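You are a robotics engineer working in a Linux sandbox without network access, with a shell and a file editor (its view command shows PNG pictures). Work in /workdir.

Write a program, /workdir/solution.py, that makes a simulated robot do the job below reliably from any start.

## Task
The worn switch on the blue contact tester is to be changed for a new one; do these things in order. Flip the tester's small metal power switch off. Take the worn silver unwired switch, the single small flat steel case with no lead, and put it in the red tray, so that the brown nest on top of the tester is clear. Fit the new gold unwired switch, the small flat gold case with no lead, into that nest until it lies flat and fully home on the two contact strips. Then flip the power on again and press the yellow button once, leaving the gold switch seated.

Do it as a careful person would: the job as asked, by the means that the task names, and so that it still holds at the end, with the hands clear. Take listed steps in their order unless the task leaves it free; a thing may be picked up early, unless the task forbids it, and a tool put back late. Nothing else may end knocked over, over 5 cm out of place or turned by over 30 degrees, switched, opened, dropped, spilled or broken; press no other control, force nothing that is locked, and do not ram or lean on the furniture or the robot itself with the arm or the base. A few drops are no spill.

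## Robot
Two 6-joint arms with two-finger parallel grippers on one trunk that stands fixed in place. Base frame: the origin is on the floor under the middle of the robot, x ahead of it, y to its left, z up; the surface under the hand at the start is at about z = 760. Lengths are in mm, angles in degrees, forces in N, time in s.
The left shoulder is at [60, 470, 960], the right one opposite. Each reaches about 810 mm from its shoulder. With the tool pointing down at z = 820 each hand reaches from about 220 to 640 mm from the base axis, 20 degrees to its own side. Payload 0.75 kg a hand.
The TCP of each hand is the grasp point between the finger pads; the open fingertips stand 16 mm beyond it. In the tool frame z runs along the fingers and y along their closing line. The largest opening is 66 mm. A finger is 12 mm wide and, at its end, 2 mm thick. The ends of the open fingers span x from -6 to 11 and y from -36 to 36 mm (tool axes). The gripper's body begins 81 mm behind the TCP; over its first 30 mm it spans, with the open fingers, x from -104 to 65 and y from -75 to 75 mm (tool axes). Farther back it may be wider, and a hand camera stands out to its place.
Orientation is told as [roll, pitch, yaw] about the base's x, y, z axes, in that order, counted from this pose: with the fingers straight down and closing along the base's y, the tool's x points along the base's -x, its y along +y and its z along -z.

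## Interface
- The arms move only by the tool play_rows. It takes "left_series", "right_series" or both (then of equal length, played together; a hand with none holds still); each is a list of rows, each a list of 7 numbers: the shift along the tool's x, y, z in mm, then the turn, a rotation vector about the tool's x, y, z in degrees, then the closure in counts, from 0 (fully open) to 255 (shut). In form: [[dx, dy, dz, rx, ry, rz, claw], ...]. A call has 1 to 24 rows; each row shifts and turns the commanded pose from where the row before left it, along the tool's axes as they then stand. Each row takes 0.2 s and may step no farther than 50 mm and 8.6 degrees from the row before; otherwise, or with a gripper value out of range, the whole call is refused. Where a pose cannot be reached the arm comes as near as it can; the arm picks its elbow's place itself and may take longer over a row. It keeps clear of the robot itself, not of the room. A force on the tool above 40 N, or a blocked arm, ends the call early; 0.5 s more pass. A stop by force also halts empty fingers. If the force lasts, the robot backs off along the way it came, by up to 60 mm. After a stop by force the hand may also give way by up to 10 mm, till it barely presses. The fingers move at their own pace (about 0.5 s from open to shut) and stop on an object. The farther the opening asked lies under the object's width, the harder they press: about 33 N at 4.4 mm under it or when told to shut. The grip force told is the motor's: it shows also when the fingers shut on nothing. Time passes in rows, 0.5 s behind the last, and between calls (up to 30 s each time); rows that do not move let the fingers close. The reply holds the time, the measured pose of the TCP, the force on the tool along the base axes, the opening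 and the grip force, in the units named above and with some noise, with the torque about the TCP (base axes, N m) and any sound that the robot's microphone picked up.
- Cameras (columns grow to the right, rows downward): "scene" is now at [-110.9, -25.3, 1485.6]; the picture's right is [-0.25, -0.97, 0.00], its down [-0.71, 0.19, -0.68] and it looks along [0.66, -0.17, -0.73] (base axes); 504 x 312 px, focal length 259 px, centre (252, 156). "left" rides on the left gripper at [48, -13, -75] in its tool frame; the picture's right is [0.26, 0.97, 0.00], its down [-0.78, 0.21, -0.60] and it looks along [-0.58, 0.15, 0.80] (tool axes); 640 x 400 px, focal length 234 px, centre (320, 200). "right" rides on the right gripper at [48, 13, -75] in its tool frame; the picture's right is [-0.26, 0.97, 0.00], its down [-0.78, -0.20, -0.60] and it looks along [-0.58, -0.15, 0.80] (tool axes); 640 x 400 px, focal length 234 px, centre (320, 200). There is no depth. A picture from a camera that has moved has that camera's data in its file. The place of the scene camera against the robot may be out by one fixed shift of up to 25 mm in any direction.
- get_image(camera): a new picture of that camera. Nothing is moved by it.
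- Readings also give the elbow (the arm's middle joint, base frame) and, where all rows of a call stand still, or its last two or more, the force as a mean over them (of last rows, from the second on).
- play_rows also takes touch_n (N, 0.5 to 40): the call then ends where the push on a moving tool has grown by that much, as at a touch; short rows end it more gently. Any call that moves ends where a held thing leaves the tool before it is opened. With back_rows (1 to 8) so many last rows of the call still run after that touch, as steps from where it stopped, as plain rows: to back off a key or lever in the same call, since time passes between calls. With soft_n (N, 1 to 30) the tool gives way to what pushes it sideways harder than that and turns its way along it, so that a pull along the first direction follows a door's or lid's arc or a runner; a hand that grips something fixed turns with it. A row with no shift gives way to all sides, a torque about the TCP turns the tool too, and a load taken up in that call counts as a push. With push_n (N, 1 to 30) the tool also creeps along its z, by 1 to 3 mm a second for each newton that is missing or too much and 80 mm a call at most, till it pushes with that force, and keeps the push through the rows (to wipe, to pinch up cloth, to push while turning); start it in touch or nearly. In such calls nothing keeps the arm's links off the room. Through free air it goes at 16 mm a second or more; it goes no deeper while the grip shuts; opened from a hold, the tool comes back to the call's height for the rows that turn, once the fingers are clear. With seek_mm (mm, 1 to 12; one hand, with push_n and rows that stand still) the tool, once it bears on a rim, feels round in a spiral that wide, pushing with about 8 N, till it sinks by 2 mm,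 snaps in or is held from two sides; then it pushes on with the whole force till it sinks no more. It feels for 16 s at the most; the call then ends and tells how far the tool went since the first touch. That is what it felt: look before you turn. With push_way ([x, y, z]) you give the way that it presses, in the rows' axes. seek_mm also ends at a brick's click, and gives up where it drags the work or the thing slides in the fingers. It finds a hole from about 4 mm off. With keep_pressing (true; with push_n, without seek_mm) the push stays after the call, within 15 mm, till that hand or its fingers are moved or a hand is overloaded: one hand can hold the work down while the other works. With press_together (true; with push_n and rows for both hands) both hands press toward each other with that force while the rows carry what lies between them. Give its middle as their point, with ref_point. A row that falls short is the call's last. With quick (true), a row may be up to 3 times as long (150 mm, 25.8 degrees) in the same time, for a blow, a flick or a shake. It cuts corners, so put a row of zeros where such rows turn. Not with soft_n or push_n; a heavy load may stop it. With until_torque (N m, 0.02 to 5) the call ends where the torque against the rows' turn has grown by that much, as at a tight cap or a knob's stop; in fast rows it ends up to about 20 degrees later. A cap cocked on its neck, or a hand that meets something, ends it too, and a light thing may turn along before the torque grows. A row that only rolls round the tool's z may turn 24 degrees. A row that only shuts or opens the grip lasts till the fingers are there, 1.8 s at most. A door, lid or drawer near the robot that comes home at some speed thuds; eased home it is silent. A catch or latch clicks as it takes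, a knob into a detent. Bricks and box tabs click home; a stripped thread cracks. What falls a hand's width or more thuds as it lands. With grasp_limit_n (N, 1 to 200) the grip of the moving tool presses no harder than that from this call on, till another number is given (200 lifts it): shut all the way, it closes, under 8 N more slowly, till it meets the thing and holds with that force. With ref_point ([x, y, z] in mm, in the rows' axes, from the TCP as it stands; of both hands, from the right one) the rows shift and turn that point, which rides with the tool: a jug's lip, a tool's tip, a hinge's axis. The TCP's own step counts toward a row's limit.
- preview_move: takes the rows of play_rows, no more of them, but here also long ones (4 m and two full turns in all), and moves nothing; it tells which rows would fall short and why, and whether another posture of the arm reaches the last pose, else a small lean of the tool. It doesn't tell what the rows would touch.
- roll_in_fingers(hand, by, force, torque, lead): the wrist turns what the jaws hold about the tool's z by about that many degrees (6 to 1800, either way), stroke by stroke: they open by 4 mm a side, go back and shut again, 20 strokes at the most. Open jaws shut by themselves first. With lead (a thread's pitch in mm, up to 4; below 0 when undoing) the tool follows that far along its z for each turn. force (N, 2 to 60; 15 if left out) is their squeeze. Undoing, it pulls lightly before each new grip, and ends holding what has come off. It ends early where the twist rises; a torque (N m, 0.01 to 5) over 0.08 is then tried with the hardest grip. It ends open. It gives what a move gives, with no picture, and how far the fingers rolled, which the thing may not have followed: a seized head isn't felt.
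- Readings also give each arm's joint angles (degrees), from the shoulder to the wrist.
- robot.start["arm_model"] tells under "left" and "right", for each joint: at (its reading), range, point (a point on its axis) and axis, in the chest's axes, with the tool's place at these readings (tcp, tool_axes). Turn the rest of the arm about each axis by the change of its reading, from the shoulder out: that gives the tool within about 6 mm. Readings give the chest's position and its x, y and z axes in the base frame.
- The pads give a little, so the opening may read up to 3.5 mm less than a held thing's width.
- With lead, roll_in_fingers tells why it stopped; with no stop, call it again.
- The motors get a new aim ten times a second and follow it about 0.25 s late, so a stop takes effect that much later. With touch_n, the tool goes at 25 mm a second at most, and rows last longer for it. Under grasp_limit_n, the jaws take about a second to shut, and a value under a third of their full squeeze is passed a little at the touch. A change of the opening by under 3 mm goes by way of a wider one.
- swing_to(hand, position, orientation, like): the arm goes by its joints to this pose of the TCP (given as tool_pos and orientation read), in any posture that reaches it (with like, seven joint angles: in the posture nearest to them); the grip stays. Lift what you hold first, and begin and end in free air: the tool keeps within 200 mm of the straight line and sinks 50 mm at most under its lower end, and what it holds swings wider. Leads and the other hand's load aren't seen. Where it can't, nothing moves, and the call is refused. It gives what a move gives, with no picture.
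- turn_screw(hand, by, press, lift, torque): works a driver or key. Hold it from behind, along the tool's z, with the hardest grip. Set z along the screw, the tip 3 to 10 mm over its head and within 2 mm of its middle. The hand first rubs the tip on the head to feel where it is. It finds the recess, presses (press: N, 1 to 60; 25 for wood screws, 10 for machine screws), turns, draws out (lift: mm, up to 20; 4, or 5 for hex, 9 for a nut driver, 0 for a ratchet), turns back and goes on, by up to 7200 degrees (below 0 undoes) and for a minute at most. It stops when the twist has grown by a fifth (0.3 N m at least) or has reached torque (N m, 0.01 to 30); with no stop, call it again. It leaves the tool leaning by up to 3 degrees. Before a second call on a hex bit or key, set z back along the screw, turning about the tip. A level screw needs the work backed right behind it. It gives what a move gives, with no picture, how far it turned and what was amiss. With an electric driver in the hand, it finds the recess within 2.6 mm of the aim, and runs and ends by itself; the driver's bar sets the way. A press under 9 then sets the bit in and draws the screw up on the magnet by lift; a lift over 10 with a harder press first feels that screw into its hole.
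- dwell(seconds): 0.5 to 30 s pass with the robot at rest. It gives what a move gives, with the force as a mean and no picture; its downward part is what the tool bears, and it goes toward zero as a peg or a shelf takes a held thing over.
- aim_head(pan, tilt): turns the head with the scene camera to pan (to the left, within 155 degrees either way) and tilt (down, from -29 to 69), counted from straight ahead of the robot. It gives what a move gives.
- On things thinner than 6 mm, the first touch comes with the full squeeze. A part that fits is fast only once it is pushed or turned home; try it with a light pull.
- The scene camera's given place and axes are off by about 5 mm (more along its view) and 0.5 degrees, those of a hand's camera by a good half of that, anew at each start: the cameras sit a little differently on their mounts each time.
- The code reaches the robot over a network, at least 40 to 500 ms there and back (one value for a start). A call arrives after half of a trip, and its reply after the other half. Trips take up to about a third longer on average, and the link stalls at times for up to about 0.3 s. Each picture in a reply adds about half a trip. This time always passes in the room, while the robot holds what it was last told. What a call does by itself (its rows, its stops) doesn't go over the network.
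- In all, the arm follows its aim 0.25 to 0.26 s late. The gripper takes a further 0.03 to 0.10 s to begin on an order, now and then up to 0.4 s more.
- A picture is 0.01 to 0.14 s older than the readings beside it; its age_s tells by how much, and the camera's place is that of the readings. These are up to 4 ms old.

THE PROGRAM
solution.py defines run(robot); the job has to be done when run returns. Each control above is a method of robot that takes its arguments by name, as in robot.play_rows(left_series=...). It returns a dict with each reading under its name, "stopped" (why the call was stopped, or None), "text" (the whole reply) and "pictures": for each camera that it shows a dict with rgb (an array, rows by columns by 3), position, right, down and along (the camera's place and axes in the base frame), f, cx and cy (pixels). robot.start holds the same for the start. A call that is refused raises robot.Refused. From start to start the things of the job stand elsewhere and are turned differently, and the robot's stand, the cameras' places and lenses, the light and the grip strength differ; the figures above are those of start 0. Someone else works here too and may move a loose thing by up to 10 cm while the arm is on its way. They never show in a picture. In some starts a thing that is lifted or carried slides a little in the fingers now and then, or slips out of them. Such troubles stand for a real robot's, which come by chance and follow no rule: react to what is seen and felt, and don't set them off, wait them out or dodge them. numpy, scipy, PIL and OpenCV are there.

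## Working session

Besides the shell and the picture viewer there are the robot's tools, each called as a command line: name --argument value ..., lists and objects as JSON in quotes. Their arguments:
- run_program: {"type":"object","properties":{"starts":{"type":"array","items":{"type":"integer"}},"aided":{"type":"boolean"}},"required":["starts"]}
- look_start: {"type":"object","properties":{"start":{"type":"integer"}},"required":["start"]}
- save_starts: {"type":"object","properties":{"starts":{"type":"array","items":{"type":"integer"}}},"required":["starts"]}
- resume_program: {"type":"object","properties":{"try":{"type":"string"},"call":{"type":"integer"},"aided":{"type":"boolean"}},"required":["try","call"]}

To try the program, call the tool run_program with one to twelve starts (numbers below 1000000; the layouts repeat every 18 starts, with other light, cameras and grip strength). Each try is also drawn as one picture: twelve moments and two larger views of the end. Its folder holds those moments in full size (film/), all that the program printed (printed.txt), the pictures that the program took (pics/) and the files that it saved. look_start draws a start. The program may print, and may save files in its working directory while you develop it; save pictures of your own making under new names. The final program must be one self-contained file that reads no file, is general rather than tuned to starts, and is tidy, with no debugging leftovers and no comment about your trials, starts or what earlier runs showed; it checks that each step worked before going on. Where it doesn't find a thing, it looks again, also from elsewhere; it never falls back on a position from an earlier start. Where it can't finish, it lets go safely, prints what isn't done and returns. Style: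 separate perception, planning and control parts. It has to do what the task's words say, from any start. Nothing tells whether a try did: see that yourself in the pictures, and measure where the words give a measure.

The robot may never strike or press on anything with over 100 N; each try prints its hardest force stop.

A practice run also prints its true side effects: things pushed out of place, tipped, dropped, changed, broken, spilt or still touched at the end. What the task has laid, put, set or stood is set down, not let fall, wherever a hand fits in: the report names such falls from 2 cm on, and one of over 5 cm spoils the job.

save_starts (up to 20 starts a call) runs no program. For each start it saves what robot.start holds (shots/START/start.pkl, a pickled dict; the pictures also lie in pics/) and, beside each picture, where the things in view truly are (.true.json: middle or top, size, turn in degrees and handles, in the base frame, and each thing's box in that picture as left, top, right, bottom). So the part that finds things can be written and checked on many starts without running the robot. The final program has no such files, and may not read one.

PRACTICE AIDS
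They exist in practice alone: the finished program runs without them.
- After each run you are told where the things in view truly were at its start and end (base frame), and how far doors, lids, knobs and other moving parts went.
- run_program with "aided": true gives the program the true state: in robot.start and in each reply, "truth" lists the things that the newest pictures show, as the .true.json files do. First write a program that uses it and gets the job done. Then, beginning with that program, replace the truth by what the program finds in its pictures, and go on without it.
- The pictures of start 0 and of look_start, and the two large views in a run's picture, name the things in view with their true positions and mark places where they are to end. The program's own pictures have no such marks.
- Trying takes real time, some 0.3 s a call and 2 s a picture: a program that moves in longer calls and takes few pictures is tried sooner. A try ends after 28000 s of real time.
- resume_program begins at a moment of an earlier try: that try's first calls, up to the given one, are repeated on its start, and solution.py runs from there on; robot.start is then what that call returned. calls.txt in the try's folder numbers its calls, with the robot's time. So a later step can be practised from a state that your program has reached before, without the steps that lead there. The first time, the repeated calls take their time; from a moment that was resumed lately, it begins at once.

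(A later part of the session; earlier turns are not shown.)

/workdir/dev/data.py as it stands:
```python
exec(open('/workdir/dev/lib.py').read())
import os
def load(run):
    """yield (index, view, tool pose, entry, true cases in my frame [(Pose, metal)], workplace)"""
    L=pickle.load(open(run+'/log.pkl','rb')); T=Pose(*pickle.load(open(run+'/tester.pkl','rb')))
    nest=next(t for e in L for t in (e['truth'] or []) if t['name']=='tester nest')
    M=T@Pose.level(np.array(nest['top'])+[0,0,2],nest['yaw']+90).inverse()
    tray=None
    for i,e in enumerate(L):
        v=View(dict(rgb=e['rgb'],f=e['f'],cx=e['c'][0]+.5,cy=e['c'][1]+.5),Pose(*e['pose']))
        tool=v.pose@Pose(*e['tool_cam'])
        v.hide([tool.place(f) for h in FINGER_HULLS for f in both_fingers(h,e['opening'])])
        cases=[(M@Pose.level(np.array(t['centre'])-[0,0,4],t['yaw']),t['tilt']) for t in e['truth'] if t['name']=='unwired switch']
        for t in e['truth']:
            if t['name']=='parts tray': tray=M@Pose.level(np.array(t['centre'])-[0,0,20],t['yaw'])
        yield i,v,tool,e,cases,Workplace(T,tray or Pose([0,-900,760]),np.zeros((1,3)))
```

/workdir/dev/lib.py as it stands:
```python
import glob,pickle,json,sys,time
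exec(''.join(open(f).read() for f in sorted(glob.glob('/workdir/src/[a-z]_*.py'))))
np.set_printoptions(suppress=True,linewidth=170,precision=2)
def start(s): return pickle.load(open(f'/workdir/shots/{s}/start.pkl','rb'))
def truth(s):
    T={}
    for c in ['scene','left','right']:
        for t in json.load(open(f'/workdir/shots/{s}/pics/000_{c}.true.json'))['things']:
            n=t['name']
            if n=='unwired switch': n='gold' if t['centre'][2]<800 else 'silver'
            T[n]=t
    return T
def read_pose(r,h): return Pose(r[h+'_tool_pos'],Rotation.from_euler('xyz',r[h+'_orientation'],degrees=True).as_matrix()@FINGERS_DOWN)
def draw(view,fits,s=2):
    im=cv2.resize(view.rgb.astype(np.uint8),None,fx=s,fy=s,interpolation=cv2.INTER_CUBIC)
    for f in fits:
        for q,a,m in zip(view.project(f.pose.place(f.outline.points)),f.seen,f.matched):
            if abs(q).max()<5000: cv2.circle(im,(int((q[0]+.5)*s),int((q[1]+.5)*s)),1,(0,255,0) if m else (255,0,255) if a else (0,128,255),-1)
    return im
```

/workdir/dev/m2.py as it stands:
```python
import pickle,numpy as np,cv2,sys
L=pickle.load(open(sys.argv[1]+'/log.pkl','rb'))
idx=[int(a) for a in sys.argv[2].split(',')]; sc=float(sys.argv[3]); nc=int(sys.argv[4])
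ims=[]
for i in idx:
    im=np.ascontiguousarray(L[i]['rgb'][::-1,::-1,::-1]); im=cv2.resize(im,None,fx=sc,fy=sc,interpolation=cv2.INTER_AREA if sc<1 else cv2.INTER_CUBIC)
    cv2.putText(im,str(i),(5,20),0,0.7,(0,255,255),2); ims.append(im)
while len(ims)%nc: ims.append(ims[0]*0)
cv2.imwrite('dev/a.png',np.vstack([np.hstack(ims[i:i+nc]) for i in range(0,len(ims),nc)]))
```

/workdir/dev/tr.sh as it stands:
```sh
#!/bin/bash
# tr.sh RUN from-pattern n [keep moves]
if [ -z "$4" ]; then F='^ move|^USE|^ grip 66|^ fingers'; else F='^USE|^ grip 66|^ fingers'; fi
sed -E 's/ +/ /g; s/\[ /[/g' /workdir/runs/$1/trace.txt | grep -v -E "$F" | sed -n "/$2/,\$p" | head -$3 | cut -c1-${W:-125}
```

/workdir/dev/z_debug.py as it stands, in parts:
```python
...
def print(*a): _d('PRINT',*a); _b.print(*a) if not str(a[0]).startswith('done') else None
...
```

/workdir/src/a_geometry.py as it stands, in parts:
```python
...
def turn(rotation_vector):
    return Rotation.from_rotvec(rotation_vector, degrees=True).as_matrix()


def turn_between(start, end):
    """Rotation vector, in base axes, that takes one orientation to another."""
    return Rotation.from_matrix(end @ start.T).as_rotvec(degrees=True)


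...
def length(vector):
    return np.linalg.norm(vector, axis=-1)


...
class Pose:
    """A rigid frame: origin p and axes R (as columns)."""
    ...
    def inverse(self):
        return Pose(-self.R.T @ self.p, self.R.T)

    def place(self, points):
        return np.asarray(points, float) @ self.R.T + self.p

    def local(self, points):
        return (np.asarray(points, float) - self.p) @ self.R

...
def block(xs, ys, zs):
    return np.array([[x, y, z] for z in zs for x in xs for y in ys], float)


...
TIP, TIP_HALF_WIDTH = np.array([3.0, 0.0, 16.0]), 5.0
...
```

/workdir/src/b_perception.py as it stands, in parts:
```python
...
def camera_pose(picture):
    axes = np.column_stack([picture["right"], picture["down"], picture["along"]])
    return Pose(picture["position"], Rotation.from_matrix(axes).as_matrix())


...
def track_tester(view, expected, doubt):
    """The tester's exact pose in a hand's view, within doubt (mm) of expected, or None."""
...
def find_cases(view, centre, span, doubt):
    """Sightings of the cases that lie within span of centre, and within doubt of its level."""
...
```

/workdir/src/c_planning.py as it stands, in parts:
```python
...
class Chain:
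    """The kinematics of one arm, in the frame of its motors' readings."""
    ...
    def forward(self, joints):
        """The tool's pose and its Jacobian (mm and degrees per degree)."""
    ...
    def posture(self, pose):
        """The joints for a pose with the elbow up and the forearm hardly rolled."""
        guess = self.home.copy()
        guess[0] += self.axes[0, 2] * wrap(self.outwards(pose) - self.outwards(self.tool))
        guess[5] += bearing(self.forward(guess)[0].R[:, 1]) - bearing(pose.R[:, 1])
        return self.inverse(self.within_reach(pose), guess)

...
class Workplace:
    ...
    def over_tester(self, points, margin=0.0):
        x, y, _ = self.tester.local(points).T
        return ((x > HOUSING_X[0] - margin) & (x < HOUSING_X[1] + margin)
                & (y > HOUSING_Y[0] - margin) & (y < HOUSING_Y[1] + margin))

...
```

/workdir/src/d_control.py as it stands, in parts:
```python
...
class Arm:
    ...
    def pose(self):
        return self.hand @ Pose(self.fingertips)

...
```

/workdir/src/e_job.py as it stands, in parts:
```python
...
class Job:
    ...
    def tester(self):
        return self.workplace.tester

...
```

run_program --starts '[7,10,11,12,13,14]' --aided true

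```text
start 7: the program ran to its end; ended at 151 s after 110 calls; force stops 0; side effects: none; picture: runs/018_start7/film.png
truly, at the start (base frame, mm): tester power switch middle [501.0, 7.0, 839.0], turned to 18.0 degrees (shut -18.0, open 18.0); unwired switch middle [500.0, 115.0, 836.0], turned -90.0 degrees; red parts tray top [320.0, -120.0, 763.0], turned -90.0 degrees; unwired switch middle [340.0, 100.0, 764.0], turned -90.0 degrees; tester nest top [500.0, 132.0, 830.0], turned -90.0 degrees; test button middle [497.0, 60.0, 827.0], slid to -0.0 (shut 0.0, open 4.0); parts tray middle [320.0, -120.0, 780.0], turned -90.0 degrees; wired switch middle [314.0, 449.0, 843.0], turned -47.0 degrees; switch bunch middle [536.0, 382.0, 805.0], turned -90.0 degrees; white sleeve bunch middle [475.0, 458.0, 822.0], turned -87.0 degrees; switch bunch middle [473.0, 430.0, 789.0], turned -90.0 degrees; heat dial middle [514.0, -231.0, 845.0], turned to 0.0 degrees (shut 0.0, open 180.0); white sleeve bunch middle [540.0, 429.0, 828.0], turned -91.0 degrees; switch bunch middle [463.0, 509.0, 821.0], turned -90.0 degrees; cooling fan switch middle [510.0, -286.0, 852.0], turned to -18.0 degrees (shut -18.0, open 18.0); wired switch middle [327.0, 500.0, 805.0], turned -159.0 degrees
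truly, at the end (base frame, mm): tester power switch middle [501.0, 7.0, 839.0], turned to 18.0 degrees (shut -18.0, open 18.0); unwired switch middle [321.0, -97.0, 768.0], turned 177.0 degrees; red parts tray top [321.0, -123.0, 763.0], turned -90.0 degrees; unwired switch middle [500.0, 133.0, 834.0], turned -90.0 degrees; tester nest top [500.0, 132.0, 830.0], turned -90.0 degrees; test button middle [497.0, 60.0, 827.0], slid to -0.0 (shut 0.0, open 4.0); wired switch middle [314.0, 449.0, 843.0], turned -47.0 degrees; wired switch middle [346.0, 544.0, 858.0], turned -72.0 degrees; wired switch middle [327.0, 500.0, 805.0], turned -159.0 degrees; wired switch middle [331.0, 588.0, 862.0], turned -76.0 degrees; wired switch middle [328.0, 596.0, 870.0], turned -100.0 degrees; wired switch middle [401.0, 566.0, 858.0], turned -91.0 degrees; white sleeve bunch middle [475.0, 458.0, 822.0], turned -87.0 degrees; steel case middle [267.0, 481.0, 764.0], turned -110.0 degrees; switch bunch middle [463.0, 509.0, 821.0], turned -90.0 degrees; cooling fan switch middle [510.0, -286.0, 852.0], turned to -18.0 degrees (shut -18.0, open 18.0)
truly, parts that move: tester power switch turns from -18 (shut) to 18 (open) degrees: 18 at the start, -18 to 18 on the way, 18 at the end; test button slides from 0 (shut) to 4 (open) mm: -0 at the start, -0 to 4 on the way, -0 at the end; heat dial turns from 0 (shut) to 180 (open) degrees: 0 at the start, 0 to 0 on the way, 0 at the end; cooling fan switch turns from -18 (shut) to 18 (open) degrees: -18 at the start, -18 to -18 on the way, -18 at the end

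start 10: the program ran to its end; ended at 212 s after 159 calls; force stops 0; side effects: none; picture: runs/018_start10/film.png
truly, at the start (base frame, mm): unwired switch middle [500.0, 115.0, 836.0], turned -90.0 degrees; red parts tray top [320.0, -120.0, 763.0], turned -90.0 degrees; unwired switch middle [340.0, 100.0, 764.0], turned -90.0 degrees; tester nest top [500.0, 132.0, 830.0], turned -90.0 degrees; test button middle [497.0, 60.0, 827.0], slid to -0.0 (shut 0.0, open 4.0); parts tray middle [320.0, -120.0, 780.0], turned -90.0 degrees; heat dial middle [514.0, -231.0, 845.0], turned to 0.0 degrees (shut 0.0, open 180.0); wired switch middle [314.0, 449.0, 843.0], turned -47.0 degrees; cooling fan switch middle [510.0, -286.0, 852.0], turned to -18.0 degrees (shut -18.0, open 18.0); switch bunch middle [536.0, 382.0, 805.0], turned -90.0 degrees; switch bunch middle [473.0, 430.0, 789.0], turned -90.0 degrees; white sleeve bunch middle [475.0, 458.0, 822.0], turned -87.0 degrees; wired switch middle [327.0, 500.0, 805.0], turned -159.0 degrees; white sleeve bunch middle [540.0, 429.0, 828.0], turned -91.0 degrees; switch bunch middle [464.0, 509.0, 821.0], turned -90.0 degrees; wired switch middle [346.0, 544.0, 858.0], turned -72.0 degrees
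truly, at the end (base frame, mm): tester power switch middle [501.0, 7.0, 839.0], turned to 18.0 degrees (shut -18.0, open 18.0); unwired switch middle [326.0, -119.0, 768.0], turned -55.0 degrees; red parts tray top [322.0, -117.0, 763.0], turned -90.0 degrees; unwired switch middle [500.0, 132.0, 834.0], turned -90.0 degrees; tester nest top [500.0, 132.0, 830.0], turned -90.0 degrees; test button middle [497.0, 60.0, 827.0], slid to -0.0 (shut 0.0, open 4.0); wired switch middle [314.0, 449.0, 843.0], turned -47.0 degrees; wired switch middle [346.0, 544.0, 858.0], turned -72.0 degrees; wired switch middle [327.0, 500.0, 805.0], turned -159.0 degrees; wired switch middle [332.0, 588.0, 862.0], turned -76.0 degrees; wired switch middle [328.0, 596.0, 870.0], turned -100.0 degrees; white sleeve bunch middle [475.0, 458.0, 822.0], turned -87.0 degrees; steel case middle [267.0, 481.0, 764.0], turned -110.0 degrees; wired switch middle [401.0, 566.0, 858.0], turned -91.0 degrees; switch bunch middle [464.0, 509.0, 821.0], turned -90.0 degrees; cooling fan switch middle [510.0, -286.0, 852.0], turned to -18.0 degrees (shut -18.0, open 18.0)
truly, parts that move: test button slides from 0 (shut) to 4 (open) mm: -0 at the start, -0 to 4 on the way, -0 at the end; heat dial turns from 0 (shut) to 180 (open) degrees: 0 at the start, 0 to 0 on the way, 0 at the end; cooling fan switch turns from -18 (shut) to 18 (open) degrees: -18 at the start, -18 to -18 on the way, -18 at the end; tester power switch turns from -18 (shut) to 18 (open) degrees: 18 at the start, -18 to 18 on the way, 18 at the end

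start 11: the program ran to its end; ended at 113 s after 70 calls; force stops 0; side effects: none; picture: runs/018_start11/film.png
truly, at the start (base frame, mm): tester power switch middle [551.0, 7.0, 839.0], turned to 18.0 degrees (shut -18.0, open 18.0); unwired switch middle [550.0, 115.0, 836.0], turned -90.0 degrees; red parts tray top [370.0, -120.0, 763.0], turned -90.0 degrees; unwired switch middle [390.0, 100.0, 764.0], turned -90.0 degrees; tester nest top [550.0, 132.0, 830.0], turned -90.0 degrees; test button middle [547.0, 60.0, 827.0], slid to -0.0 (shut 0.0, open 4.0); parts tray middle [370.0, -120.0, 780.0], turned -90.0 degrees; wired switch middle [364.0, 449.0, 843.0], turned -47.0 degrees; heat dial middle [564.0, -231.0, 845.0], turned to 0.0 degrees (shut 0.0, open 180.0); cooling fan switch middle [560.0, -286.0, 852.0], turned to -18.0 degrees (shut -18.0, open 18.0); switch bunch middle [523.0, 430.0, 789.0], turned -90.0 degrees; switch bunch middle [586.0, 382.0, 805.0], turned -90.0 degrees; white sleeve bunch middle [525.0, 458.0, 822.0], turned -87.0 degrees; wired switch middle [377.0, 500.0, 805.0], turned -159.0 degrees; steel case middle [317.0, 481.0, 764.0], turned -110.0 degrees; wired switch middle [396.0, 544.0, 858.0], turned -72.0 degrees
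truly, at the end (base frame, mm): tester power switch middle [551.0, 7.0, 839.0], turned to 18.0 degrees (shut -18.0, open 18.0); unwired switch middle [550.0, 115.0, 836.0], turned -90.0 degrees; red parts tray top [370.0, -120.0, 763.0], turned -90.0 degrees; unwired switch middle [390.0, 100.0, 764.0], turned -90.0 degrees; tester nest top [550.0, 132.0, 830.0], turned -90.0 degrees; test button middle [547.0, 60.0, 827.0], slid to -0.0 (shut 0.0, open 4.0); wired switch middle [364.0, 449.0, 843.0], turned -47.0 degrees; wired switch middle [396.0, 544.0, 858.0], turned -72.0 degrees; wired switch middle [378.0, 596.0, 870.0], turned -100.0 degrees; white sleeve bunch middle [525.0, 458.0, 822.0], turned -87.0 degrees; cooling fan switch middle [560.0, -286.0, 852.0], turned to -18.0 degrees (shut -18.0, open 18.0); switch bunch middle [514.0, 509.0, 821.0], turned -90.0 degrees; switch bunch middle [523.0, 430.0, 789.0], turned -90.0 degrees; steel case middle [333.0, 563.0, 764.0], turned -106.0 degrees; parts tray middle [370.0, -120.0, 780.0], turned -90.0 degrees; heat dial middle [564.0, -231.0, 845.0], turned to 0.0 degrees (shut 0.0, open 180.0)
truly, parts that move: tester power switch turns from -18 (shut) to 18 (open) degrees: 18 at the start, 17.1 to 18 on the way, 18 at the end; test button slides from 0 (shut) to 4 (open) mm: -0 at the start, -0 to -0 on the way, -0 at the end; heat dial turns from 0 (shut) to 180 (open) degrees: 0 at the start, 0 to 0 on the way, 0 at the end; cooling fan switch turns from -18 (shut) to 18 (open) degrees: -18 at the start, -18 to -18 on the way, -18 at the end
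stopped because the display does not follow the power switch; not done: switch the power off, put the silver switch in the red tray, seat the gold switch in the nest, switch the power on, press the yellow button

start 12: the program ran to its end; ended at 148 s after 108 calls; force stops 0; side effects: none; picture: runs/018_start12/film.png
truly, at the start (base frame, mm): tester power switch middle [501.0, 7.0, 839.0], turned to 18.0 degrees (shut -18.0, open 18.0); unwired switch middle [500.0, 115.0, 836.0], turned -90.0 degrees; red parts tray top [320.0, -120.0, 763.0], turned -90.0 degrees; unwired switch middle [340.0, 100.0, 764.0], turned -90.0 degrees; tester nest top [500.0, 132.0, 830.0], turned -90.0 degrees; test button middle [497.0, 60.0, 827.0], slid to -0.0 (shut 0.0, open 4.0); parts tray middle [320.0, -120.0, 780.0], turned -90.0 degrees; heat dial middle [514.0, -231.0, 845.0], turned to 0.0 degrees (shut 0.0, open 180.0); wired switch middle [314.0, 449.0, 843.0], turned -47.0 degrees; switch bunch middle [536.0, 382.0, 805.0], turned -90.0 degrees; switch bunch middle [473.0, 430.0, 789.0], turned -90.0 degrees; white sleeve bunch middle [475.0, 458.0, 822.0], turned -87.0 degrees; white sleeve bunch middle [540.0, 429.0, 828.0], turned -91.0 degrees; switch bunch middle [464.0, 509.0, 821.0], turned -90.0 degrees; wired switch middle [327.0, 500.0, 805.0], turned -159.0 degrees; wired switch middle [346.0, 544.0, 858.0], turned -72.0 degrees
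truly, at the end (base frame, mm): tester power switch middle [501.0, 7.0, 839.0], turned to 18.0 degrees (shut -18.0, open 18.0); unwired switch middle [314.0, -98.0, 768.0], turned -174.0 degrees; red parts tray top [321.0, -122.0, 763.0], turned -90.0 degrees; unwired switch middle [499.0, 132.0, 834.0], turned -90.0 degrees; tester nest top [500.0, 132.0, 830.0], turned -90.0 degrees; test button middle [497.0, 60.0, 827.0], slid to -0.0 (shut 0.0, open 4.0); wired switch middle [346.0, 544.0, 858.0], turned -72.0 degrees; wired switch middle [328.0, 596.0, 870.0], turned -100.0 degrees; white sleeve bunch middle [475.0, 458.0, 822.0], turned -87.0 degrees; wired switch middle [401.0, 566.0, 858.0], turned -91.0 degrees; cooling fan switch middle [510.0, -286.0, 852.0], turned to -18.0 degrees (shut -18.0, open 18.0); switch bunch middle [464.0, 509.0, 821.0], turned -90.0 degrees; switch bunch middle [473.0, 430.0, 789.0], turned -90.0 degrees; wired switch middle [386.0, 598.0, 857.0], turned -75.0 degrees; heat dial middle [514.0, -231.0, 845.0], turned to 0.0 degrees (shut 0.0, open 180.0); steel case middle [283.0, 563.0, 764.0], turned -106.0 degrees
truly, parts that move: tester power switch turns from -18 (shut) to 18 (open) degrees: 18 at the start, -18 to 18 on the way, 18 at the end; test button slides from 0 (shut) to 4 (open) mm: -0 at the start, -0 to 4 on the way, -0 at the end; heat dial turns from 0 (shut) to 180 (open) degrees: 0 at the start, 0 to 0 on the way, 0 at the end; cooling fan switch turns from -18 (shut) to 18 (open) degrees: -18 at the start, -18 to -18 on the way, -18 at the end

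start 13: the program ran to its end; ended at 223 s after 144 calls; force stops 0; side effects: none; picture: runs/018_start13/film.png
truly, at the start (base frame, mm): unwired switch middle [500.0, 215.0, 836.0], turned -90.0 degrees; red parts tray top [359.0, -132.0, 763.0], turned -82.0 degrees; unwired switch middle [376.0, 145.0, 764.0], turned 113.0 degrees; tester nest top [500.0, 232.0, 830.0], turned -90.0 degrees; test button middle [497.0, 160.0, 827.0], slid to -0.0 (shut 0.0, open 4.0); parts tray middle [359.0, -132.0, 780.0], turned -82.0 degrees; heat dial middle [514.0, -131.0, 845.0], turned to 0.0 degrees (shut 0.0, open 180.0); cooling fan switch middle [510.0, -186.0, 852.0], turned to -18.0 degrees (shut -18.0, open 18.0); wired switch middle [314.0, 549.0, 843.0], turned -47.0 degrees; switch bunch middle [536.0, 482.0, 805.0], turned -90.0 degrees; switch bunch middle [473.0, 530.0, 789.0], turned -90.0 degrees; white sleeve bunch middle [475.0, 558.0, 822.0], turned -87.0 degrees; white sleeve bunch middle [540.0, 529.0, 828.0], turned -91.0 degrees; switch bunch middle [463.0, 609.0, 821.0], turned -90.0 degrees; wired switch middle [327.0, 600.0, 805.0], turned -159.0 degrees; wired switch middle [346.0, 644.0, 858.0], turned -72.0 degrees
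truly, at the end (base frame, mm): tester power switch middle [501.0, 107.0, 839.0], turned to 18.0 degrees (shut -18.0, open 18.0); unwired switch middle [365.0, -128.0, 768.0], turned -61.0 degrees; red parts tray top [359.0, -132.0, 763.0], turned -82.0 degrees; unwired switch middle [500.0, 232.0, 834.0], turned 90.0 degrees; tester nest top [500.0, 232.0, 830.0], turned -90.0 degrees; test button middle [497.0, 160.0, 827.0], slid to -0.0 (shut 0.0, open 4.0); wired switch middle [314.0, 549.0, 843.0], turned -47.0 degrees; white sleeve bunch middle [475.0, 558.0, 822.0], turned -87.0 degrees; wired switch middle [346.0, 644.0, 858.0], turned -72.0 degrees; switch bunch middle [473.0, 530.0, 789.0], turned -90.0 degrees; parts tray middle [359.0, -132.0, 780.0], turned -82.0 degrees; switch bunch middle [463.0, 609.0, 821.0], turned -90.0 degrees; switch bunch middle [536.0, 482.0, 805.0], turned -90.0 degrees; heat dial middle [514.0, -131.0, 845.0], turned to 0.0 degrees (shut 0.0, open 180.0); white sleeve bunch middle [540.0, 529.0, 828.0], turned -91.0 degrees; wired switch middle [401.0, 666.0, 858.0], turned -91.0 degrees
truly, parts that move: test button slides from 0 (shut) to 4 (open) mm: -0 at the start, -0 to 4 on the way, -0 at the end; heat dial turns from 0 (shut) to 180 (open) degrees: 0 at the start, 0 to 0 on the way, 0 at the end; cooling fan switch turns from -18 (shut) to 18 (open) degrees: -18 at the start, -18 to -18 on the way, -18 at the end; tester power switch turns from -18 (shut) to 18 (open) degrees: 18 at the start, -18 to 18 on the way, 18 at the end

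start 14: the program ran to its end; ended at 192 s after 124 calls; force stops 0; side effects: none; picture: runs/018_start14/film.png
truly, at the start (base frame, mm): tester power switch middle [501.0, 7.0, 839.0], turned to 18.0 degrees (shut -18.0, open 18.0); unwired switch middle [500.0, 115.0, 836.0], turned -90.0 degrees; red parts tray top [320.0, -120.0, 763.0], turned -90.0 degrees; unwired switch middle [340.0, 100.0, 764.0], turned -90.0 degrees; tester nest top [500.0, 132.0, 830.0], turned -90.0 degrees; test button middle [497.0, 60.0, 827.0], slid to -0.0 (shut 0.0, open 4.0); parts tray middle [320.0, -120.0, 780.0], turned -90.0 degrees; wired switch middle [314.0, 449.0, 843.0], turned -47.0 degrees; heat dial middle [514.0, -231.0, 845.0], turned to 0.0 degrees (shut 0.0, open 180.0); switch bunch middle [536.0, 382.0, 805.0], turned -90.0 degrees; switch bunch middle [473.0, 430.0, 789.0], turned -90.0 degrees; white sleeve bunch middle [475.0, 458.0, 822.0], turned -87.0 degrees; white sleeve bunch middle [540.0, 429.0, 828.0], turned -91.0 degrees; switch bunch middle [464.0, 509.0, 821.0], turned -90.0 degrees; wired switch middle [327.0, 500.0, 805.0], turned -159.0 degrees; wired switch middle [346.0, 544.0, 858.0], turned -72.0 degrees
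truly, at the end (base frame, mm): tester power switch middle [501.0, 7.0, 839.0], turned to 18.0 degrees (shut -18.0, open 18.0); unwired switch middle [312.0, 37.0, 764.0], turned -88.0 degrees; red parts tray top [320.0, -120.0, 763.0], turned -90.0 degrees; unwired switch middle [499.0, 133.0, 834.0], turned -90.0 degrees; tester nest top [500.0, 132.0, 830.0], turned -90.0 degrees; test button middle [497.0, 60.0, 827.0], slid to -0.0 (shut 0.0, open 4.0); wired switch middle [314.0, 449.0, 843.0], turned -47.0 degrees; wired switch middle [346.0, 544.0, 858.0], turned -72.0 degrees; wired switch middle [328.0, 596.0, 870.0], turned -100.0 degrees; white sleeve bunch middle [475.0, 458.0, 822.0], turned -87.0 degrees; wired switch middle [401.0, 566.0, 858.0], turned -91.0 degrees; cooling fan switch middle [510.0, -286.0, 852.0], turned to -18.0 degrees (shut -18.0, open 18.0); switch bunch middle [464.0, 509.0, 821.0], turned -90.0 degrees; switch bunch middle [473.0, 430.0, 789.0], turned -90.0 degrees; wired switch middle [386.0, 598.0, 857.0], turned -75.0 degrees; wired switch middle [310.0, 563.0, 789.0], turned -81.0 degrees
truly, parts that move: tester power switch turns from -18 (shut) to 18 (open) degrees: 18 at the start, -18 to 18 on the way, 18 at the end; test button slides from 0 (shut) to 4 (open) mm: -0 at the start, -0 to 4 on the way, -0 at the end; heat dial turns from 0 (shut) to 180 (open) degrees: 0 at the start, 0 to 0 on the way, 0 at the end; cooling fan switch turns from -18 (shut) to 18 (open) degrees: -18 at the start, -18 to -18 on the way, -18 at the end
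```

```bash
cd /workdir; W=140 dev/tr.sh 018_start11 'FLIP' 48 m; echo ------; W=160 dev/tr.sh 018_start14 'LOCATE' 60 | sed '/LOCATE gold/,$d'
```

```text
FLIP_LEVER
 move t26.5 l tip[3.3 -136.5 20.8] h-61 l39 w66.0 miss [0.1 0.7 -10.5] 
 look#3 l tip[3.1 -136.2 20.7] h-61 l39 w66.0
 TRACK FAIL 30.0
 TRACK FAIL 30
 grip 36 l tip[3. -136.9 20.8] h-61 l39 w36.0
 move t32.4 l tip[2.5 -136.5 -3.5] h-61 l39 w36.0 miss [-0.6 0.7 -10.8] 
 move t33.3 l tip[1.5 -135.7 -6.6] h-61 l39 w36.0 miss [-1.6 1.5 -13.9] 
 move t34.2 l tip[2.3 -137. 4.2] h-61 l40 w36.0 miss [-1. 0.3 -3.2] 
 move nudge t35.1 l tip[2.8 -137.6 6.8] h-61 l40 w36.0 miss [-0.5 -0.2 -0.6]
 look#4 l tip[2.8 -137.1 7. ] h-61 l40 w36.0
 TRACK FAIL 30.0
 TRACK FAIL 30
 move t37.6 l tip[-0.7 -137.1 7.4] h-61 l40 w36.0 miss [0.9 0.2 1. ] 
 move nudge t38.5 l tip[-3.9 -137.2 6.1] h-61 l40 w36.0 miss [-0.1 0.2 -0.2]
 move t39.8 l tip[-10.8 -137.4 9.3] h-61 l40 w36.0 miss [0.8 -0.1 2.9] 
 move t40.7 l tip[-17.2 -136.1 8.4] h-61 l40 w36.0 miss [1.4 1.2 2. ] 
 move t42.9 l tip[-10.4 -139.1 38.3] h-61 l40 w36.0 miss [-1.8 -1.7 3.9] 
 move t46.0 l tip[-28.8 -6.9 69.8] h-15 l20 w36.0 miss [-2. 0.2 1.7] 
 look#5 l tip[-30. -7. 69.8] h-15 l20 w66.0
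 correct [1.4 -0.2 0.7] [-0.1 -0.4 0.1]
 ink 0.83 seen 1.00
FLIP_LEVER
 move t51.5 l tip[2. -136.8 34.7] h-61 l40 w66.0 miss [-1.4 0.6 3.3] 
 look#6 l tip[1.9 -136.2 34.8] h-61 l40 w66.0
 TRACK FAIL 30.0
 TRACK FAIL 30
 grip 36 l tip[1.7 -137.9 35. ] h-61 l40 w36.0
 move t55.5 l tip[3.6 -138.3 6.8] h-61 l40 w36.0 miss [0.2 -0.9 -0.6] 
 look#7 l tip[3.6 -137.6 6.7] h-61 l40 w36.0
 TRACK FAIL 30.0
 TRACK FAIL 30
 move t57.8 l tip[-1.9 -136.5 2. ] h-61 l40 w36.0 miss [-0.2 0.7 -4.3] 
 move nudge t58.7 l tip[-3.9 -137.9 7. ] h-62 l39 w36.0 miss [0.1 -0.6 0.7]
 move t60.0 l tip[-12.1 -137.2 6.1] h-61 l40 w36.0 miss [-0.4 0.2 -0.3] 
 move t61.3 l tip[-17.4 -134.8 7.7] h-60 l40 w36.4 miss [3.2 2.5 1.2] 
 move t63.3 l tip[-11.5 -140.5 35.9] h-61 l40 w36.0 miss [-2.9 -3.1 1.5] 
 move t66.6 l tip[-28.3 -7.1 68.1] h-15 l20 w36.0 miss [-1.5 0.1 0. ] 
 look#8 l tip[-29.7 -5.9 68.1] h-15 l20 w66.0
 correct [-0.1 -0.2 -0.2] [0.1 -0. 0. ]
 ink 0.82 seen 1.00
FLIP_LEVER
 move t72.1 l tip[3.1 -135.7 32.5] h-61 l40 w66.0 miss [-0.3 1.6 1.1] 
 look#9 l tip[2.8 -135.4 32.5] h-61 l40 w66.0
 TRACK FAIL 30.0
 TRACK FAIL 30
 grip 36 l tip[2.9 -136.5 32.8] h-61 l40 w36.0
 move t76.1 l tip[2.9 -136.9 6. ] h-61 l40 w36.0 miss [-0.4 0.4 -1.4] 
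------
LOCATE silver
 look#6 l tip[-91.4 -71.1 112.7] h0 l19 w66.0
 correct [-0.6 -0.2 -0.5] [-0.1 -0.2 0.1]
 look#7 l tip[-49.2 -64.4 70.5] h-0 l20 w66.0
 correct [0.4 -1.2 0.6] [-0.1 -0. 0.1]
 look#8 l tip[-46.2 -9.8 63.9] h-0 l9 w66.0
 correct [1.3 -1.8 0.5] [0. -0.1 0.1]
 cases 832 | [0.5 -16.5 -0.1] y90.5 t0.2 q1.92 silver crowded | [-22.8 121.6 0. ] y66.4 t1.7 q1.85 silver crowded
 cases 823 | [7.6 -16.1 -9.1] y87.3 t0.3 q1.84 silver crowded | [-17.8 132.4 -9.2] y65.3 t0.5 q1.80 silver crowded
PLAN 58 ('left', -2, 24) direct
PICK
 grip 48 l tip[0.4 -16.3 29.9] h-2 l24 w48.0
 look#9 l tip[0.3 -16.7 29.8] h-2 l24 w48.0
 correct [0.4 0.5 -0.5] [-0.2 -0.1 0.3]
 cases 832 | [0.7 -16.7 -0.1] y90.6 t0.2 q1.86 silver crowded
 cases 823 | [7.1 -16.5 -9.3] y90.4 t1.9 q1.50 silver 
 look#10 l tip[1.4 -15.7 12.3] h-2 l24 w48.0
 correct [-0.2 -0.2 0.1] [0.1 -0. 0.1]
 cases 832 | [0.3 -16.8 -0. ] y91.0 t3.4 q1.96 silver crowded
 grip 0 l tip[1.2 -17.1 5.7] h-1 l25 w22.8
LAY_IN_TRAY
 look#11 l tip[-174.7 -183.8 39. ] h-90 l24 w22.8
 tray [-174.5 -171. -78.1] y90.4 t0.0
 look#12 l tip[-193.2 -161.9 40.4] h-30 l13 w22.8
 tray [-170.3 -271.7 -80.2] y90.4 t0.0
 look#13 l tip[-174.4 -191.4 35.5] h-90 l23 w22.8
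 tray [-174. -204.9 -78. ] y90.3 t0.0
 look#14 l tip[-216.7 -180.6 39. ] h-30 l24 w22.8
 tray [-166.2 -261.6 -70.5] y92.6 t0.0
 look#15 l tip[-170.6 -181.8 38.7] h-90 l24 w22.8
 tray [-174.8 -167.3 -78.3] y90.5 t0.0
LAY_ASIDE
 touch True
LET_GO
 grip 33 l tip[-185.5 -104.8 -66.8] h0 l25 w32.7
LOCATE silver
 look#16 l tip[-231.8 -122.5 43.9] h-0 l0 w65.7
 tray None
 cases 760 | [-154.1 -40.4 -76.7] y89.9 t0.9 q2.18 gold | [-183.2 -105.1 -73.1] y93.2 t0.5 q1.95 silver 
 correct [0. 0. 4.1] [0. 0. 0.]
PRINT done: put the silver switch in the red tray
```

```bash
cd /workdir; python3 dev/m2.py runs/018_start11 3,4,6 0.6 3; cp dev/a.png dev/b.png;  python3 dev/m2.py runs/018_start14 11,12,13,14,15,16 0.6 3; python3 -c "
import cv2,numpy as np
cv2.imwrite('dev/a.png',np.vstack([cv2.imread('dev/b.png'),cv2.imread('dev/a.png')]))"; W=140 dev/tr.sh 018_start11 'look#0' 14 m
```

```text
 look#0 l tip[457.1 93.3 956.2] h-15 l20 w66.0
 correct [2.1 8.6 2.9] [-3.5 0.8 -0. ]
PRINT done: find the tester
 move t15.8 l tip[-97.8 -41.3 116.2] h-15 l20 w66.0 miss [1.8 0.8 -5.5] 
 look#1 l tip[-98.8 -42.1 116.6] h-15 l20 w66.0
 correct [-0.4 0. -0.8] [0. 0. -0.]
 move t20.0 l tip[-56.5 -45.9 69.9] h-15 l19 w66.0 miss [-1.7 -0.9 -6.8] 
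 look#2 l tip[-56.1 -46. 70.1] h-15 l19 w66.0
 correct [0. -0.5 0. ] [0. -0.2 0.2]
FLIP_LEVER
 move t26.5 l tip[3.3 -136.5 20.8] h-61 l39 w66.0 miss [0.1 0.7 -10.5] 
 look#3 l tip[3.1 -136.2 20.7] h-61 l39 w66.0
 TRACK FAIL 30.0
 TRACK FAIL 30
```

View /workdir/dev/a.png

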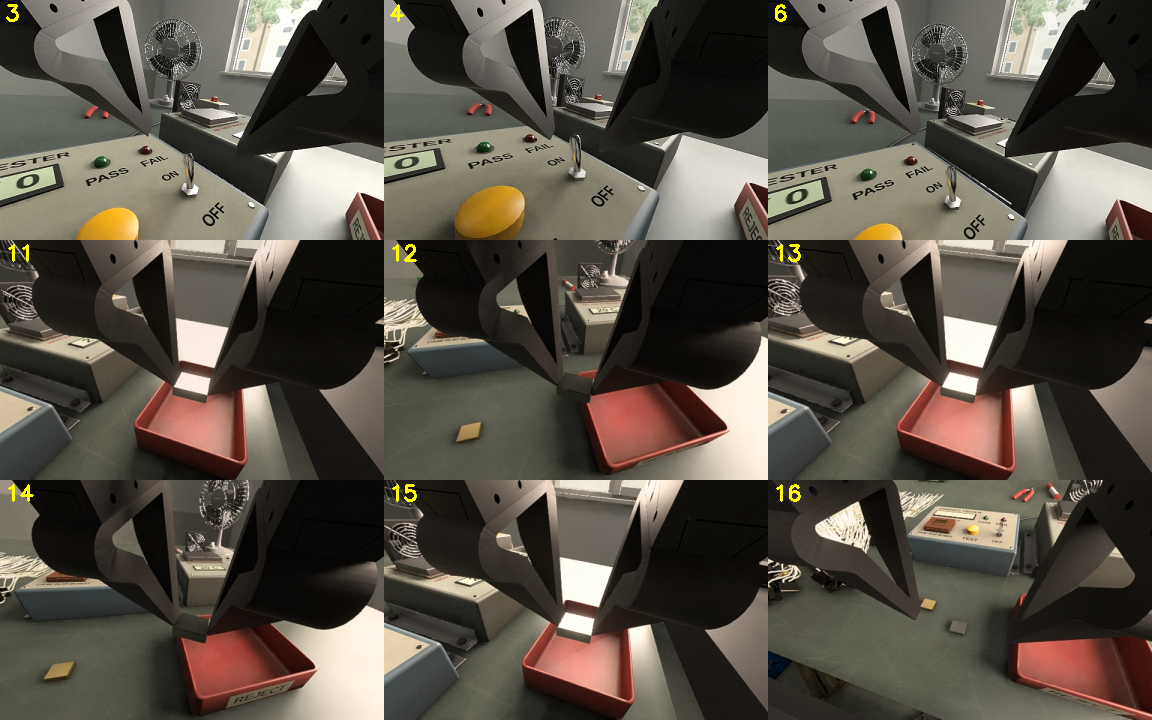

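```bash
cd /workdir; ls runs/018_start14/pics | head -12; ls runs/018_start14/pics | wc -l; cat runs/018_start14/pics/$(ls runs/018_start14/pics | grep -v true | grep json | sed -n 5p); echo; head -12 runs/018_start14/calls.txt | cut -c1-200; python3 - <<'E'
import pickle
s=pickle.load(open('/workdir/shots/14/start.pkl','rb')); print(s['arm_model']['left']); print(s['chest position'])
E
grep -h "correct" runs/01[578]_*/trace.txt | awk '{print}' | wc -l
```

```text
000_left.json
000_left.png
000_right.json
000_right.png
000_scene.json
000_scene.png
005_scene.json
005_scene.png
009_left.json
009_left.png
014_right.json
014_right.png
70
{"position": [328.5, 49.9, 1028.4], "right": [-0.2421, 0.9673, -0.076], "down": [0.5291, 0.1974, 0.8254], "along": [0.8133, 0.1596, -0.5595], "f": 234.0, "cx": 320.0, "cy": 200.0, "age_s": 0.11}
1 2.6 s play_rows
2 5.6 s play_rows
3 6.8 s aim_head
4 6.9 s get_image
5 11.9 s play_rows
6 13.4 s dwell
7 13.5 s get_image
8 17.5 s play_rows
9 21.4 s play_rows
10 22.9 s dwell
11 23.0 s get_image
12 25.1 s play_rows
{'at': [50.49, 9.3, 0.0, 77.38, 0.08, 94.06, 50.37], 'range': [[-175.0, 175.0], [-104.0, 70.0], [0.0, 0.0], [2.0, 178.0], [-175.0, 175.0], [-105.0, 126.0], [-175.0, 175.0]], 'point': [[60.0, 470.0, -48.0], [60.0, 470.0, 0.0], [60.0, 470.0, 0.0], [128.2, 387.3, 286.4], [255.3, 233.2, 298.0], [318.8, 156.2, 303.8], [317.8, 157.2, 199.0]], 'axis': [[0.0, 0.0, -1.0], [0.7715, 0.6362, 0.0], [0.0, 0.0, 0.0], [0.7715, 0.6362, 0.0], [-0.6352, 0.7702, -0.0578], [0.7715, 0.6362, -0.0013], [0.0093, -0.0092, 0.9999]], 'slides': [False, False, False, False, False, False, False], 'tcp': [317.0, 158.0, 104.1], 'tool_axes': [[-1.0, 0.0013, 0.0085], [0.0014, 1.0, 0.0092], [-0.0085, 0.0092, -0.9999]]}
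[0.1, 0.0, 960.1]
514
```

```bash
cd /workdir; cat > dev/t30.py <<'E'
exec(open('/workdir/dev/data.py').read())
# dataset of (joints, reading, true hand pose) per run and arm
import re
out=[]
for run in sorted(glob.glob('runs/01[5789]_start*')+glob.glob('runs/02*_start*')):
    if not os.path.exists(run+'/log.pkl'): continue
    S=int(run.split('start')[1])
    if not os.path.exists(f'shots/{S}/start.pkl'): continue
    st=start(S)
    js=[f for f in sorted(glob.glob(run+'/pics/*.json')) if re.search(r'\d_(left|right)\.json',f) and '/000_' not in f]
    rows={'left':[],'right':[]}
    ch={s:Chain(st,s) for s in rows}; mount={s:read_pose(st,s).inverse()@camera_pose(st['pictures'][s]) for s in rows}
    for (i,v,tool,e,cases,W),f in zip(load(run),js):
        s=e['side']; assert s in f
        rd=camera_pose(json.load(open(f)))@mount[s].inverse()
        q=ch[s].posture(rd)
        hand=None; px=[]
        if W.over_tester(tool.place(TIP),90):
            seen=track_tester(v,W.tester,4)
            if seen is not None and (length(seen.p-W.tester.p)<1.5 or i==0):
                hand=W.tester@seen.inverse()@v.pose@mount[s].inverse()
        else:
            for c,tilt in cases:
                if tilt<3 and c.p[2]<770 and length(c.p-v.pose.p)<260 and e['opening']>40:
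                    for sg in find_cases(v,np.r_[c.p[:2],c.p[2]],45,15):
                        if sg.alone and sg.quality>1.8: px.append((v.pose.local(sg.pose.p),c.p))
        rows[s].append(dict(i=i,q=q,rd=(rd.p,rd.R),hand=hand and (hand.p,hand.R),px=px))
    for s in rows: out.append(dict(run=run,S=S,side=s,rows=rows[s],mount=(mount[s].p,mount[s].R)))
    print(run,[(len(rows[s]),sum(r['hand'] is not None for r in rows[s]),sum(len(r['px'])>0 for r in rows[s])) for s in rows],flush=True)
pickle.dump(out,open('dev/err.pkl','wb'))
E
time python3 dev/t30.py
```

```text
runs/015_start0 [(19, 16, 3), (16, 9, 2)]
runs/015_start1 [(64, 62, 2), (12, 9, 2)]
runs/015_start4 [(49, 44, 4), (0, 0, 0)]
runs/015_start5 [(36, 20, 12), (0, 0, 0)]
runs/015_start6 [(17, 2, 11), (23, 9, 13)]
runs/015_start8 [(23, 20, 3), (14, 9, 4)]
runs/017_start1 [(31, 29, 1), (22, 18, 2)]
runs/017_start5 [(26, 20, 4), (0, 0, 0)]
runs/017_start6 [(17, 8, 5), (19, 15, 2)]
runs/017_start9 [(24, 19, 4), (22, 2, 6)]
runs/018_start10 [(21, 18, 3), (11, 5, 3)]
runs/018_start11 [(15, 7, 0), (0, 0, 0)]
runs/018_start12 [(26, 20, 4), (0, 0, 0)]
runs/018_start13 [(23, 18, 0), (8, 1, 2)]
runs/018_start14 [(23, 14, 4), (8, 8, 0)]
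runs/018_start7 [(25, 19, 4), (0, 0, 0)]
real	1m23.440s
user	1m22.018s
sys	0m0.565s
```

```bash
cd /workdir; cat > dev/t31.py <<'E'
exec(open('/workdir/dev/lib.py').read())
from scipy.optimize import minimize
Dt=pickle.load(open('dev/err.pkl','rb'))
def feats(ch,q):
    tool,Jm=ch.forward(q)
    Z=np.zeros((3,3))
    return np.hstack([Jm,np.block([[tool.R,Z],[Z,tool.R]]),np.eye(6)[:,:3],Jm[:,1:5]*Jm[2,1:5]/5])
sets=[]
for d in Dt:
    ch=Chain(start(d['S']),d['side']); rows=[]
    for r in d['rows']:
        rd=Pose(*r['rd']); H=feats(ch,r['q'])
        e=None if r['hand'] is None else np.r_[r['hand'][0]-rd.p,turn_between(rd.R,r['hand'][1])]
        rows.append((r,rd,H,e))
    if sum(x[3] is not None for x in rows)>=2: sets.append((d,rows))
def sig(t): 
    t=np.exp(t); return np.r_[t[:6],[t[6]]*3,[t[7]]*3,t[8],t[8],t[9],t[10:14]],t[14:16],t[16:22]
def kern(rows,t):
    s,n,w=sig(t); H=np.vstack([x[2] for x in rows]); K=(H*s**2)@H.T
    N=len(rows); K+=np.diag(np.tile([n[0]]*3+[n[1]]*3,N)**2)
    # per-joint free play, independent from look to look
    for a,x in enumerate(rows): Jm=x[2][:,:6]; K[6*a:6*a+6,6*a:6*a+6]+=(Jm*w**2)@Jm.T
    return K
def nll(t):
    tot=0
    for d,rows in sets:
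        rows=[x for x in rows if x[3] is not None][:22]
        K=kern(rows,t); y=np.concatenate([x[3] for x in rows]); Lc=np.linalg.cholesky(K); a=np.linalg.solve(Lc,y)
        tot+=0.5*a@a+np.log(np.diag(Lc)).sum()
    return tot
if __name__=='__main__':
    t0=np.log(np.r_[[1.5]*6,3,.5,10,5,[.5]*4,.5,.2,[.1]*6])
    r=minimize(nll,t0,method='L-BFGS-B',options=dict(maxiter=40)); print(nll(t0),r.fun); print(sig(r.x)); np.save('dev/hyp.npy',r.x)
E
time OMP_NUM_THREADS=1 python3 dev/t31.py
```

```text
1007.2715898424988 332.12518462935344
(array([ 2.41,  0.  ,  0.  ,  2.33,  1.61,  2.  ,  2.04,  2.04,  2.04,  0.2 ,  0.2 ,  0.2 , 21.4 , 21.4 ,  1.39,  0.  ,  0.  ,  0.11,  0.5 ]), array([1.07, 0.26]), array([0., 0., 0., 0., 0., 0.]))
real	0m7.683s
user	0m7.570s
sys	0m0.076s
```

```bash
cd /workdir; cat > dev/t32.py <<'E'
__name__='x'; exec(open('/workdir/dev/t31.py').read())
def evalu(t,label,carry=True,verbose=False,forget=0):
    s,n,w=sig(t); E0=[];E1=[];F0=[];F1=[];A0=[];A1=[]
    for d,rows in sets:
        mount=Pose(*d['mount'])
        info=np.diag(1/np.maximum(s,1e-3)**2); vec=np.zeros(len(s)); last=None; res=np.zeros(6); lastq=None
        for r,rd,H,e in rows:
            x=np.linalg.solve(info,vec); pred=H@x+(res if carry else 0)
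            def hand(e): return Pose(rd.p+e[:3],turn(e[3:])@rd.R)
            if last is not None:
                if e is not None and abs(r['q']-lastq).max()>20:
                    E0.append(length(hand(last).place(TIP)-hand(e).place(TIP))); E1.append(length(hand(pred).place(TIP)-hand(e).place(TIP)))
                    A0.append(length(last[3:]-e[3:])); A1.append(length(pred[3:]-e[3:]))
                for loc,true in r['px'][:1]:
                    F0.append(length((hand(last)@mount).place(loc)-true)); F1.append(length((hand(pred)@mount).place(loc)-true))
                    if verbose and F1[-1]>10: print(d['run'],d['side'],r['i'],(hand(last)@mount).place(loc)-true,(hand(pred)@mount).place(loc)-true)
            if e is not None:
                W=np.diag(1/np.array([n[0]]*3+[n[1]]*3)**2)
                if lastq is None or abs(r['q']-lastq).max()>forget: info+=H.T@W@H; vec+=H.T@W@e
                last=e; lastq=r['q']; res=e-H@np.linalg.solve(info,vec)
    p=lambda a:np.percentile(a,[50,90,98,100]).round(1)
    print(label,len(E0),'near old',p(E0),'new',p(E1),'| ang',p(A0),p(A1),'| far',len(F0),p(F0),p(F1))
t=np.load('dev/hyp.npy'); evalu(t,'fit'); evalu(t,'fit nocarry',False)
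t0=np.log(np.r_[[2,.5,.5,2,2,2],2,.3,15,2,[.2,.2,.2,.5],1,.25,[.01]*6]); evalu(t0,'hand'); evalu(t0,'hand nocarry',False)
t1=np.log(np.r_[[2,.5,.5,2,2,2],2,.3,15,2,[1e-4]*4,1,.25,[.01]*6]); evalu(t1,'nosag',verbose=True); evalu(t1,'nosag nocarry',False); evalu(t1,'nosag forget',forget=8)
t1=np.log(np.r_[[2,1,1,2,2,2],2,1e-4,15,2,[1e-4]*4,1,.25,[.01]*6]); evalu(t1,'nosag norot')
E
OMP_NUM_THREADS=1 python3 dev/t32.py
```

```text
fit 139 near old [ 4.6  9.6 16.4 22. ] new [ 1.   4.4 10.3 18.9] | ang [0.7 1.5 2.3 4.4] [0.3 0.8 2.1 4.4] | far 98 [ 8.  19.2 32.4 34.7] [3.2 6.5 8.1 9.3]
fit nocarry 139 near old [ 4.6  9.6 16.4 22. ] new [ 0.9  4.7 10.3 19.7] | ang [0.7 1.5 2.3 4.4] [0.2 1.  2.1 4.4] | far 98 [ 8.  19.2 32.4 34.7] [3.5 5.8 7.3 9.7]
hand 139 near old [ 4.6  9.6 16.4 22. ] new [ 1.   4.6  9.9 19.1] | ang [0.7 1.5 2.3 4.4] [0.2 0.9 2.1 4.4] | far 98 [ 8.  19.2 32.4 34.7] [ 3.   7.1  8.5 10.8]
hand nocarry 139 near old [ 4.6  9.6 16.4 22. ] new [ 0.9  4.8 10.  19.9] | ang [0.7 1.5 2.3 4.4] [0.3 1.1 2.1 4.4] | far 98 [ 8.  19.2 32.4 34.7] [3.2 6.7 8.2 9.7]
runs/015_start4 left 13 [-7.01 31.18  0.5 ] [-0.59 10.12  0.07]
nosag 139 near old [ 4.6  9.6 16.4 22. ] new [ 1.   4.6  9.9 19. ] | ang [0.7 1.5 2.3 4.4] [0.3 0.9 2.1 4.4] | far 98 [ 8.  19.2 32.4 34.7] [ 3.   7.1  8.3 10.1]
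nosag nocarry 139 near old [ 4.6  9.6 16.4 22. ] new [ 0.9  4.9 10.  19.8] | ang [0.7 1.5 2.3 4.4] [0.3 1.1 2.1 4.4] | far 98 [ 8.  19.2 32.4 34.7] [3.2 6.6 8.1 9.6]
nosag forget 139 near old [ 4.6  9.6 16.4 22. ] new [ 1.2  5.6 14.5 18.4] | ang [0.7 1.5 2.3 4.4] [0.3 1.1 2.1 4.4] | far 98 [ 8.  19.2 32.4 34.7] [ 3.1  7.7 12.7 14.7]
nosag norot 139 near old [ 4.6  9.6 16.4 22. ] new [ 1.   4.7 10.5 19. ] | ang [0.7 1.5 2.3 4.4] [0.3 0.9 2.1 4.4] | far 98 [ 8.  19.2 32.4 34.7] [ 3.3  7.4  9.4 13.1]
```

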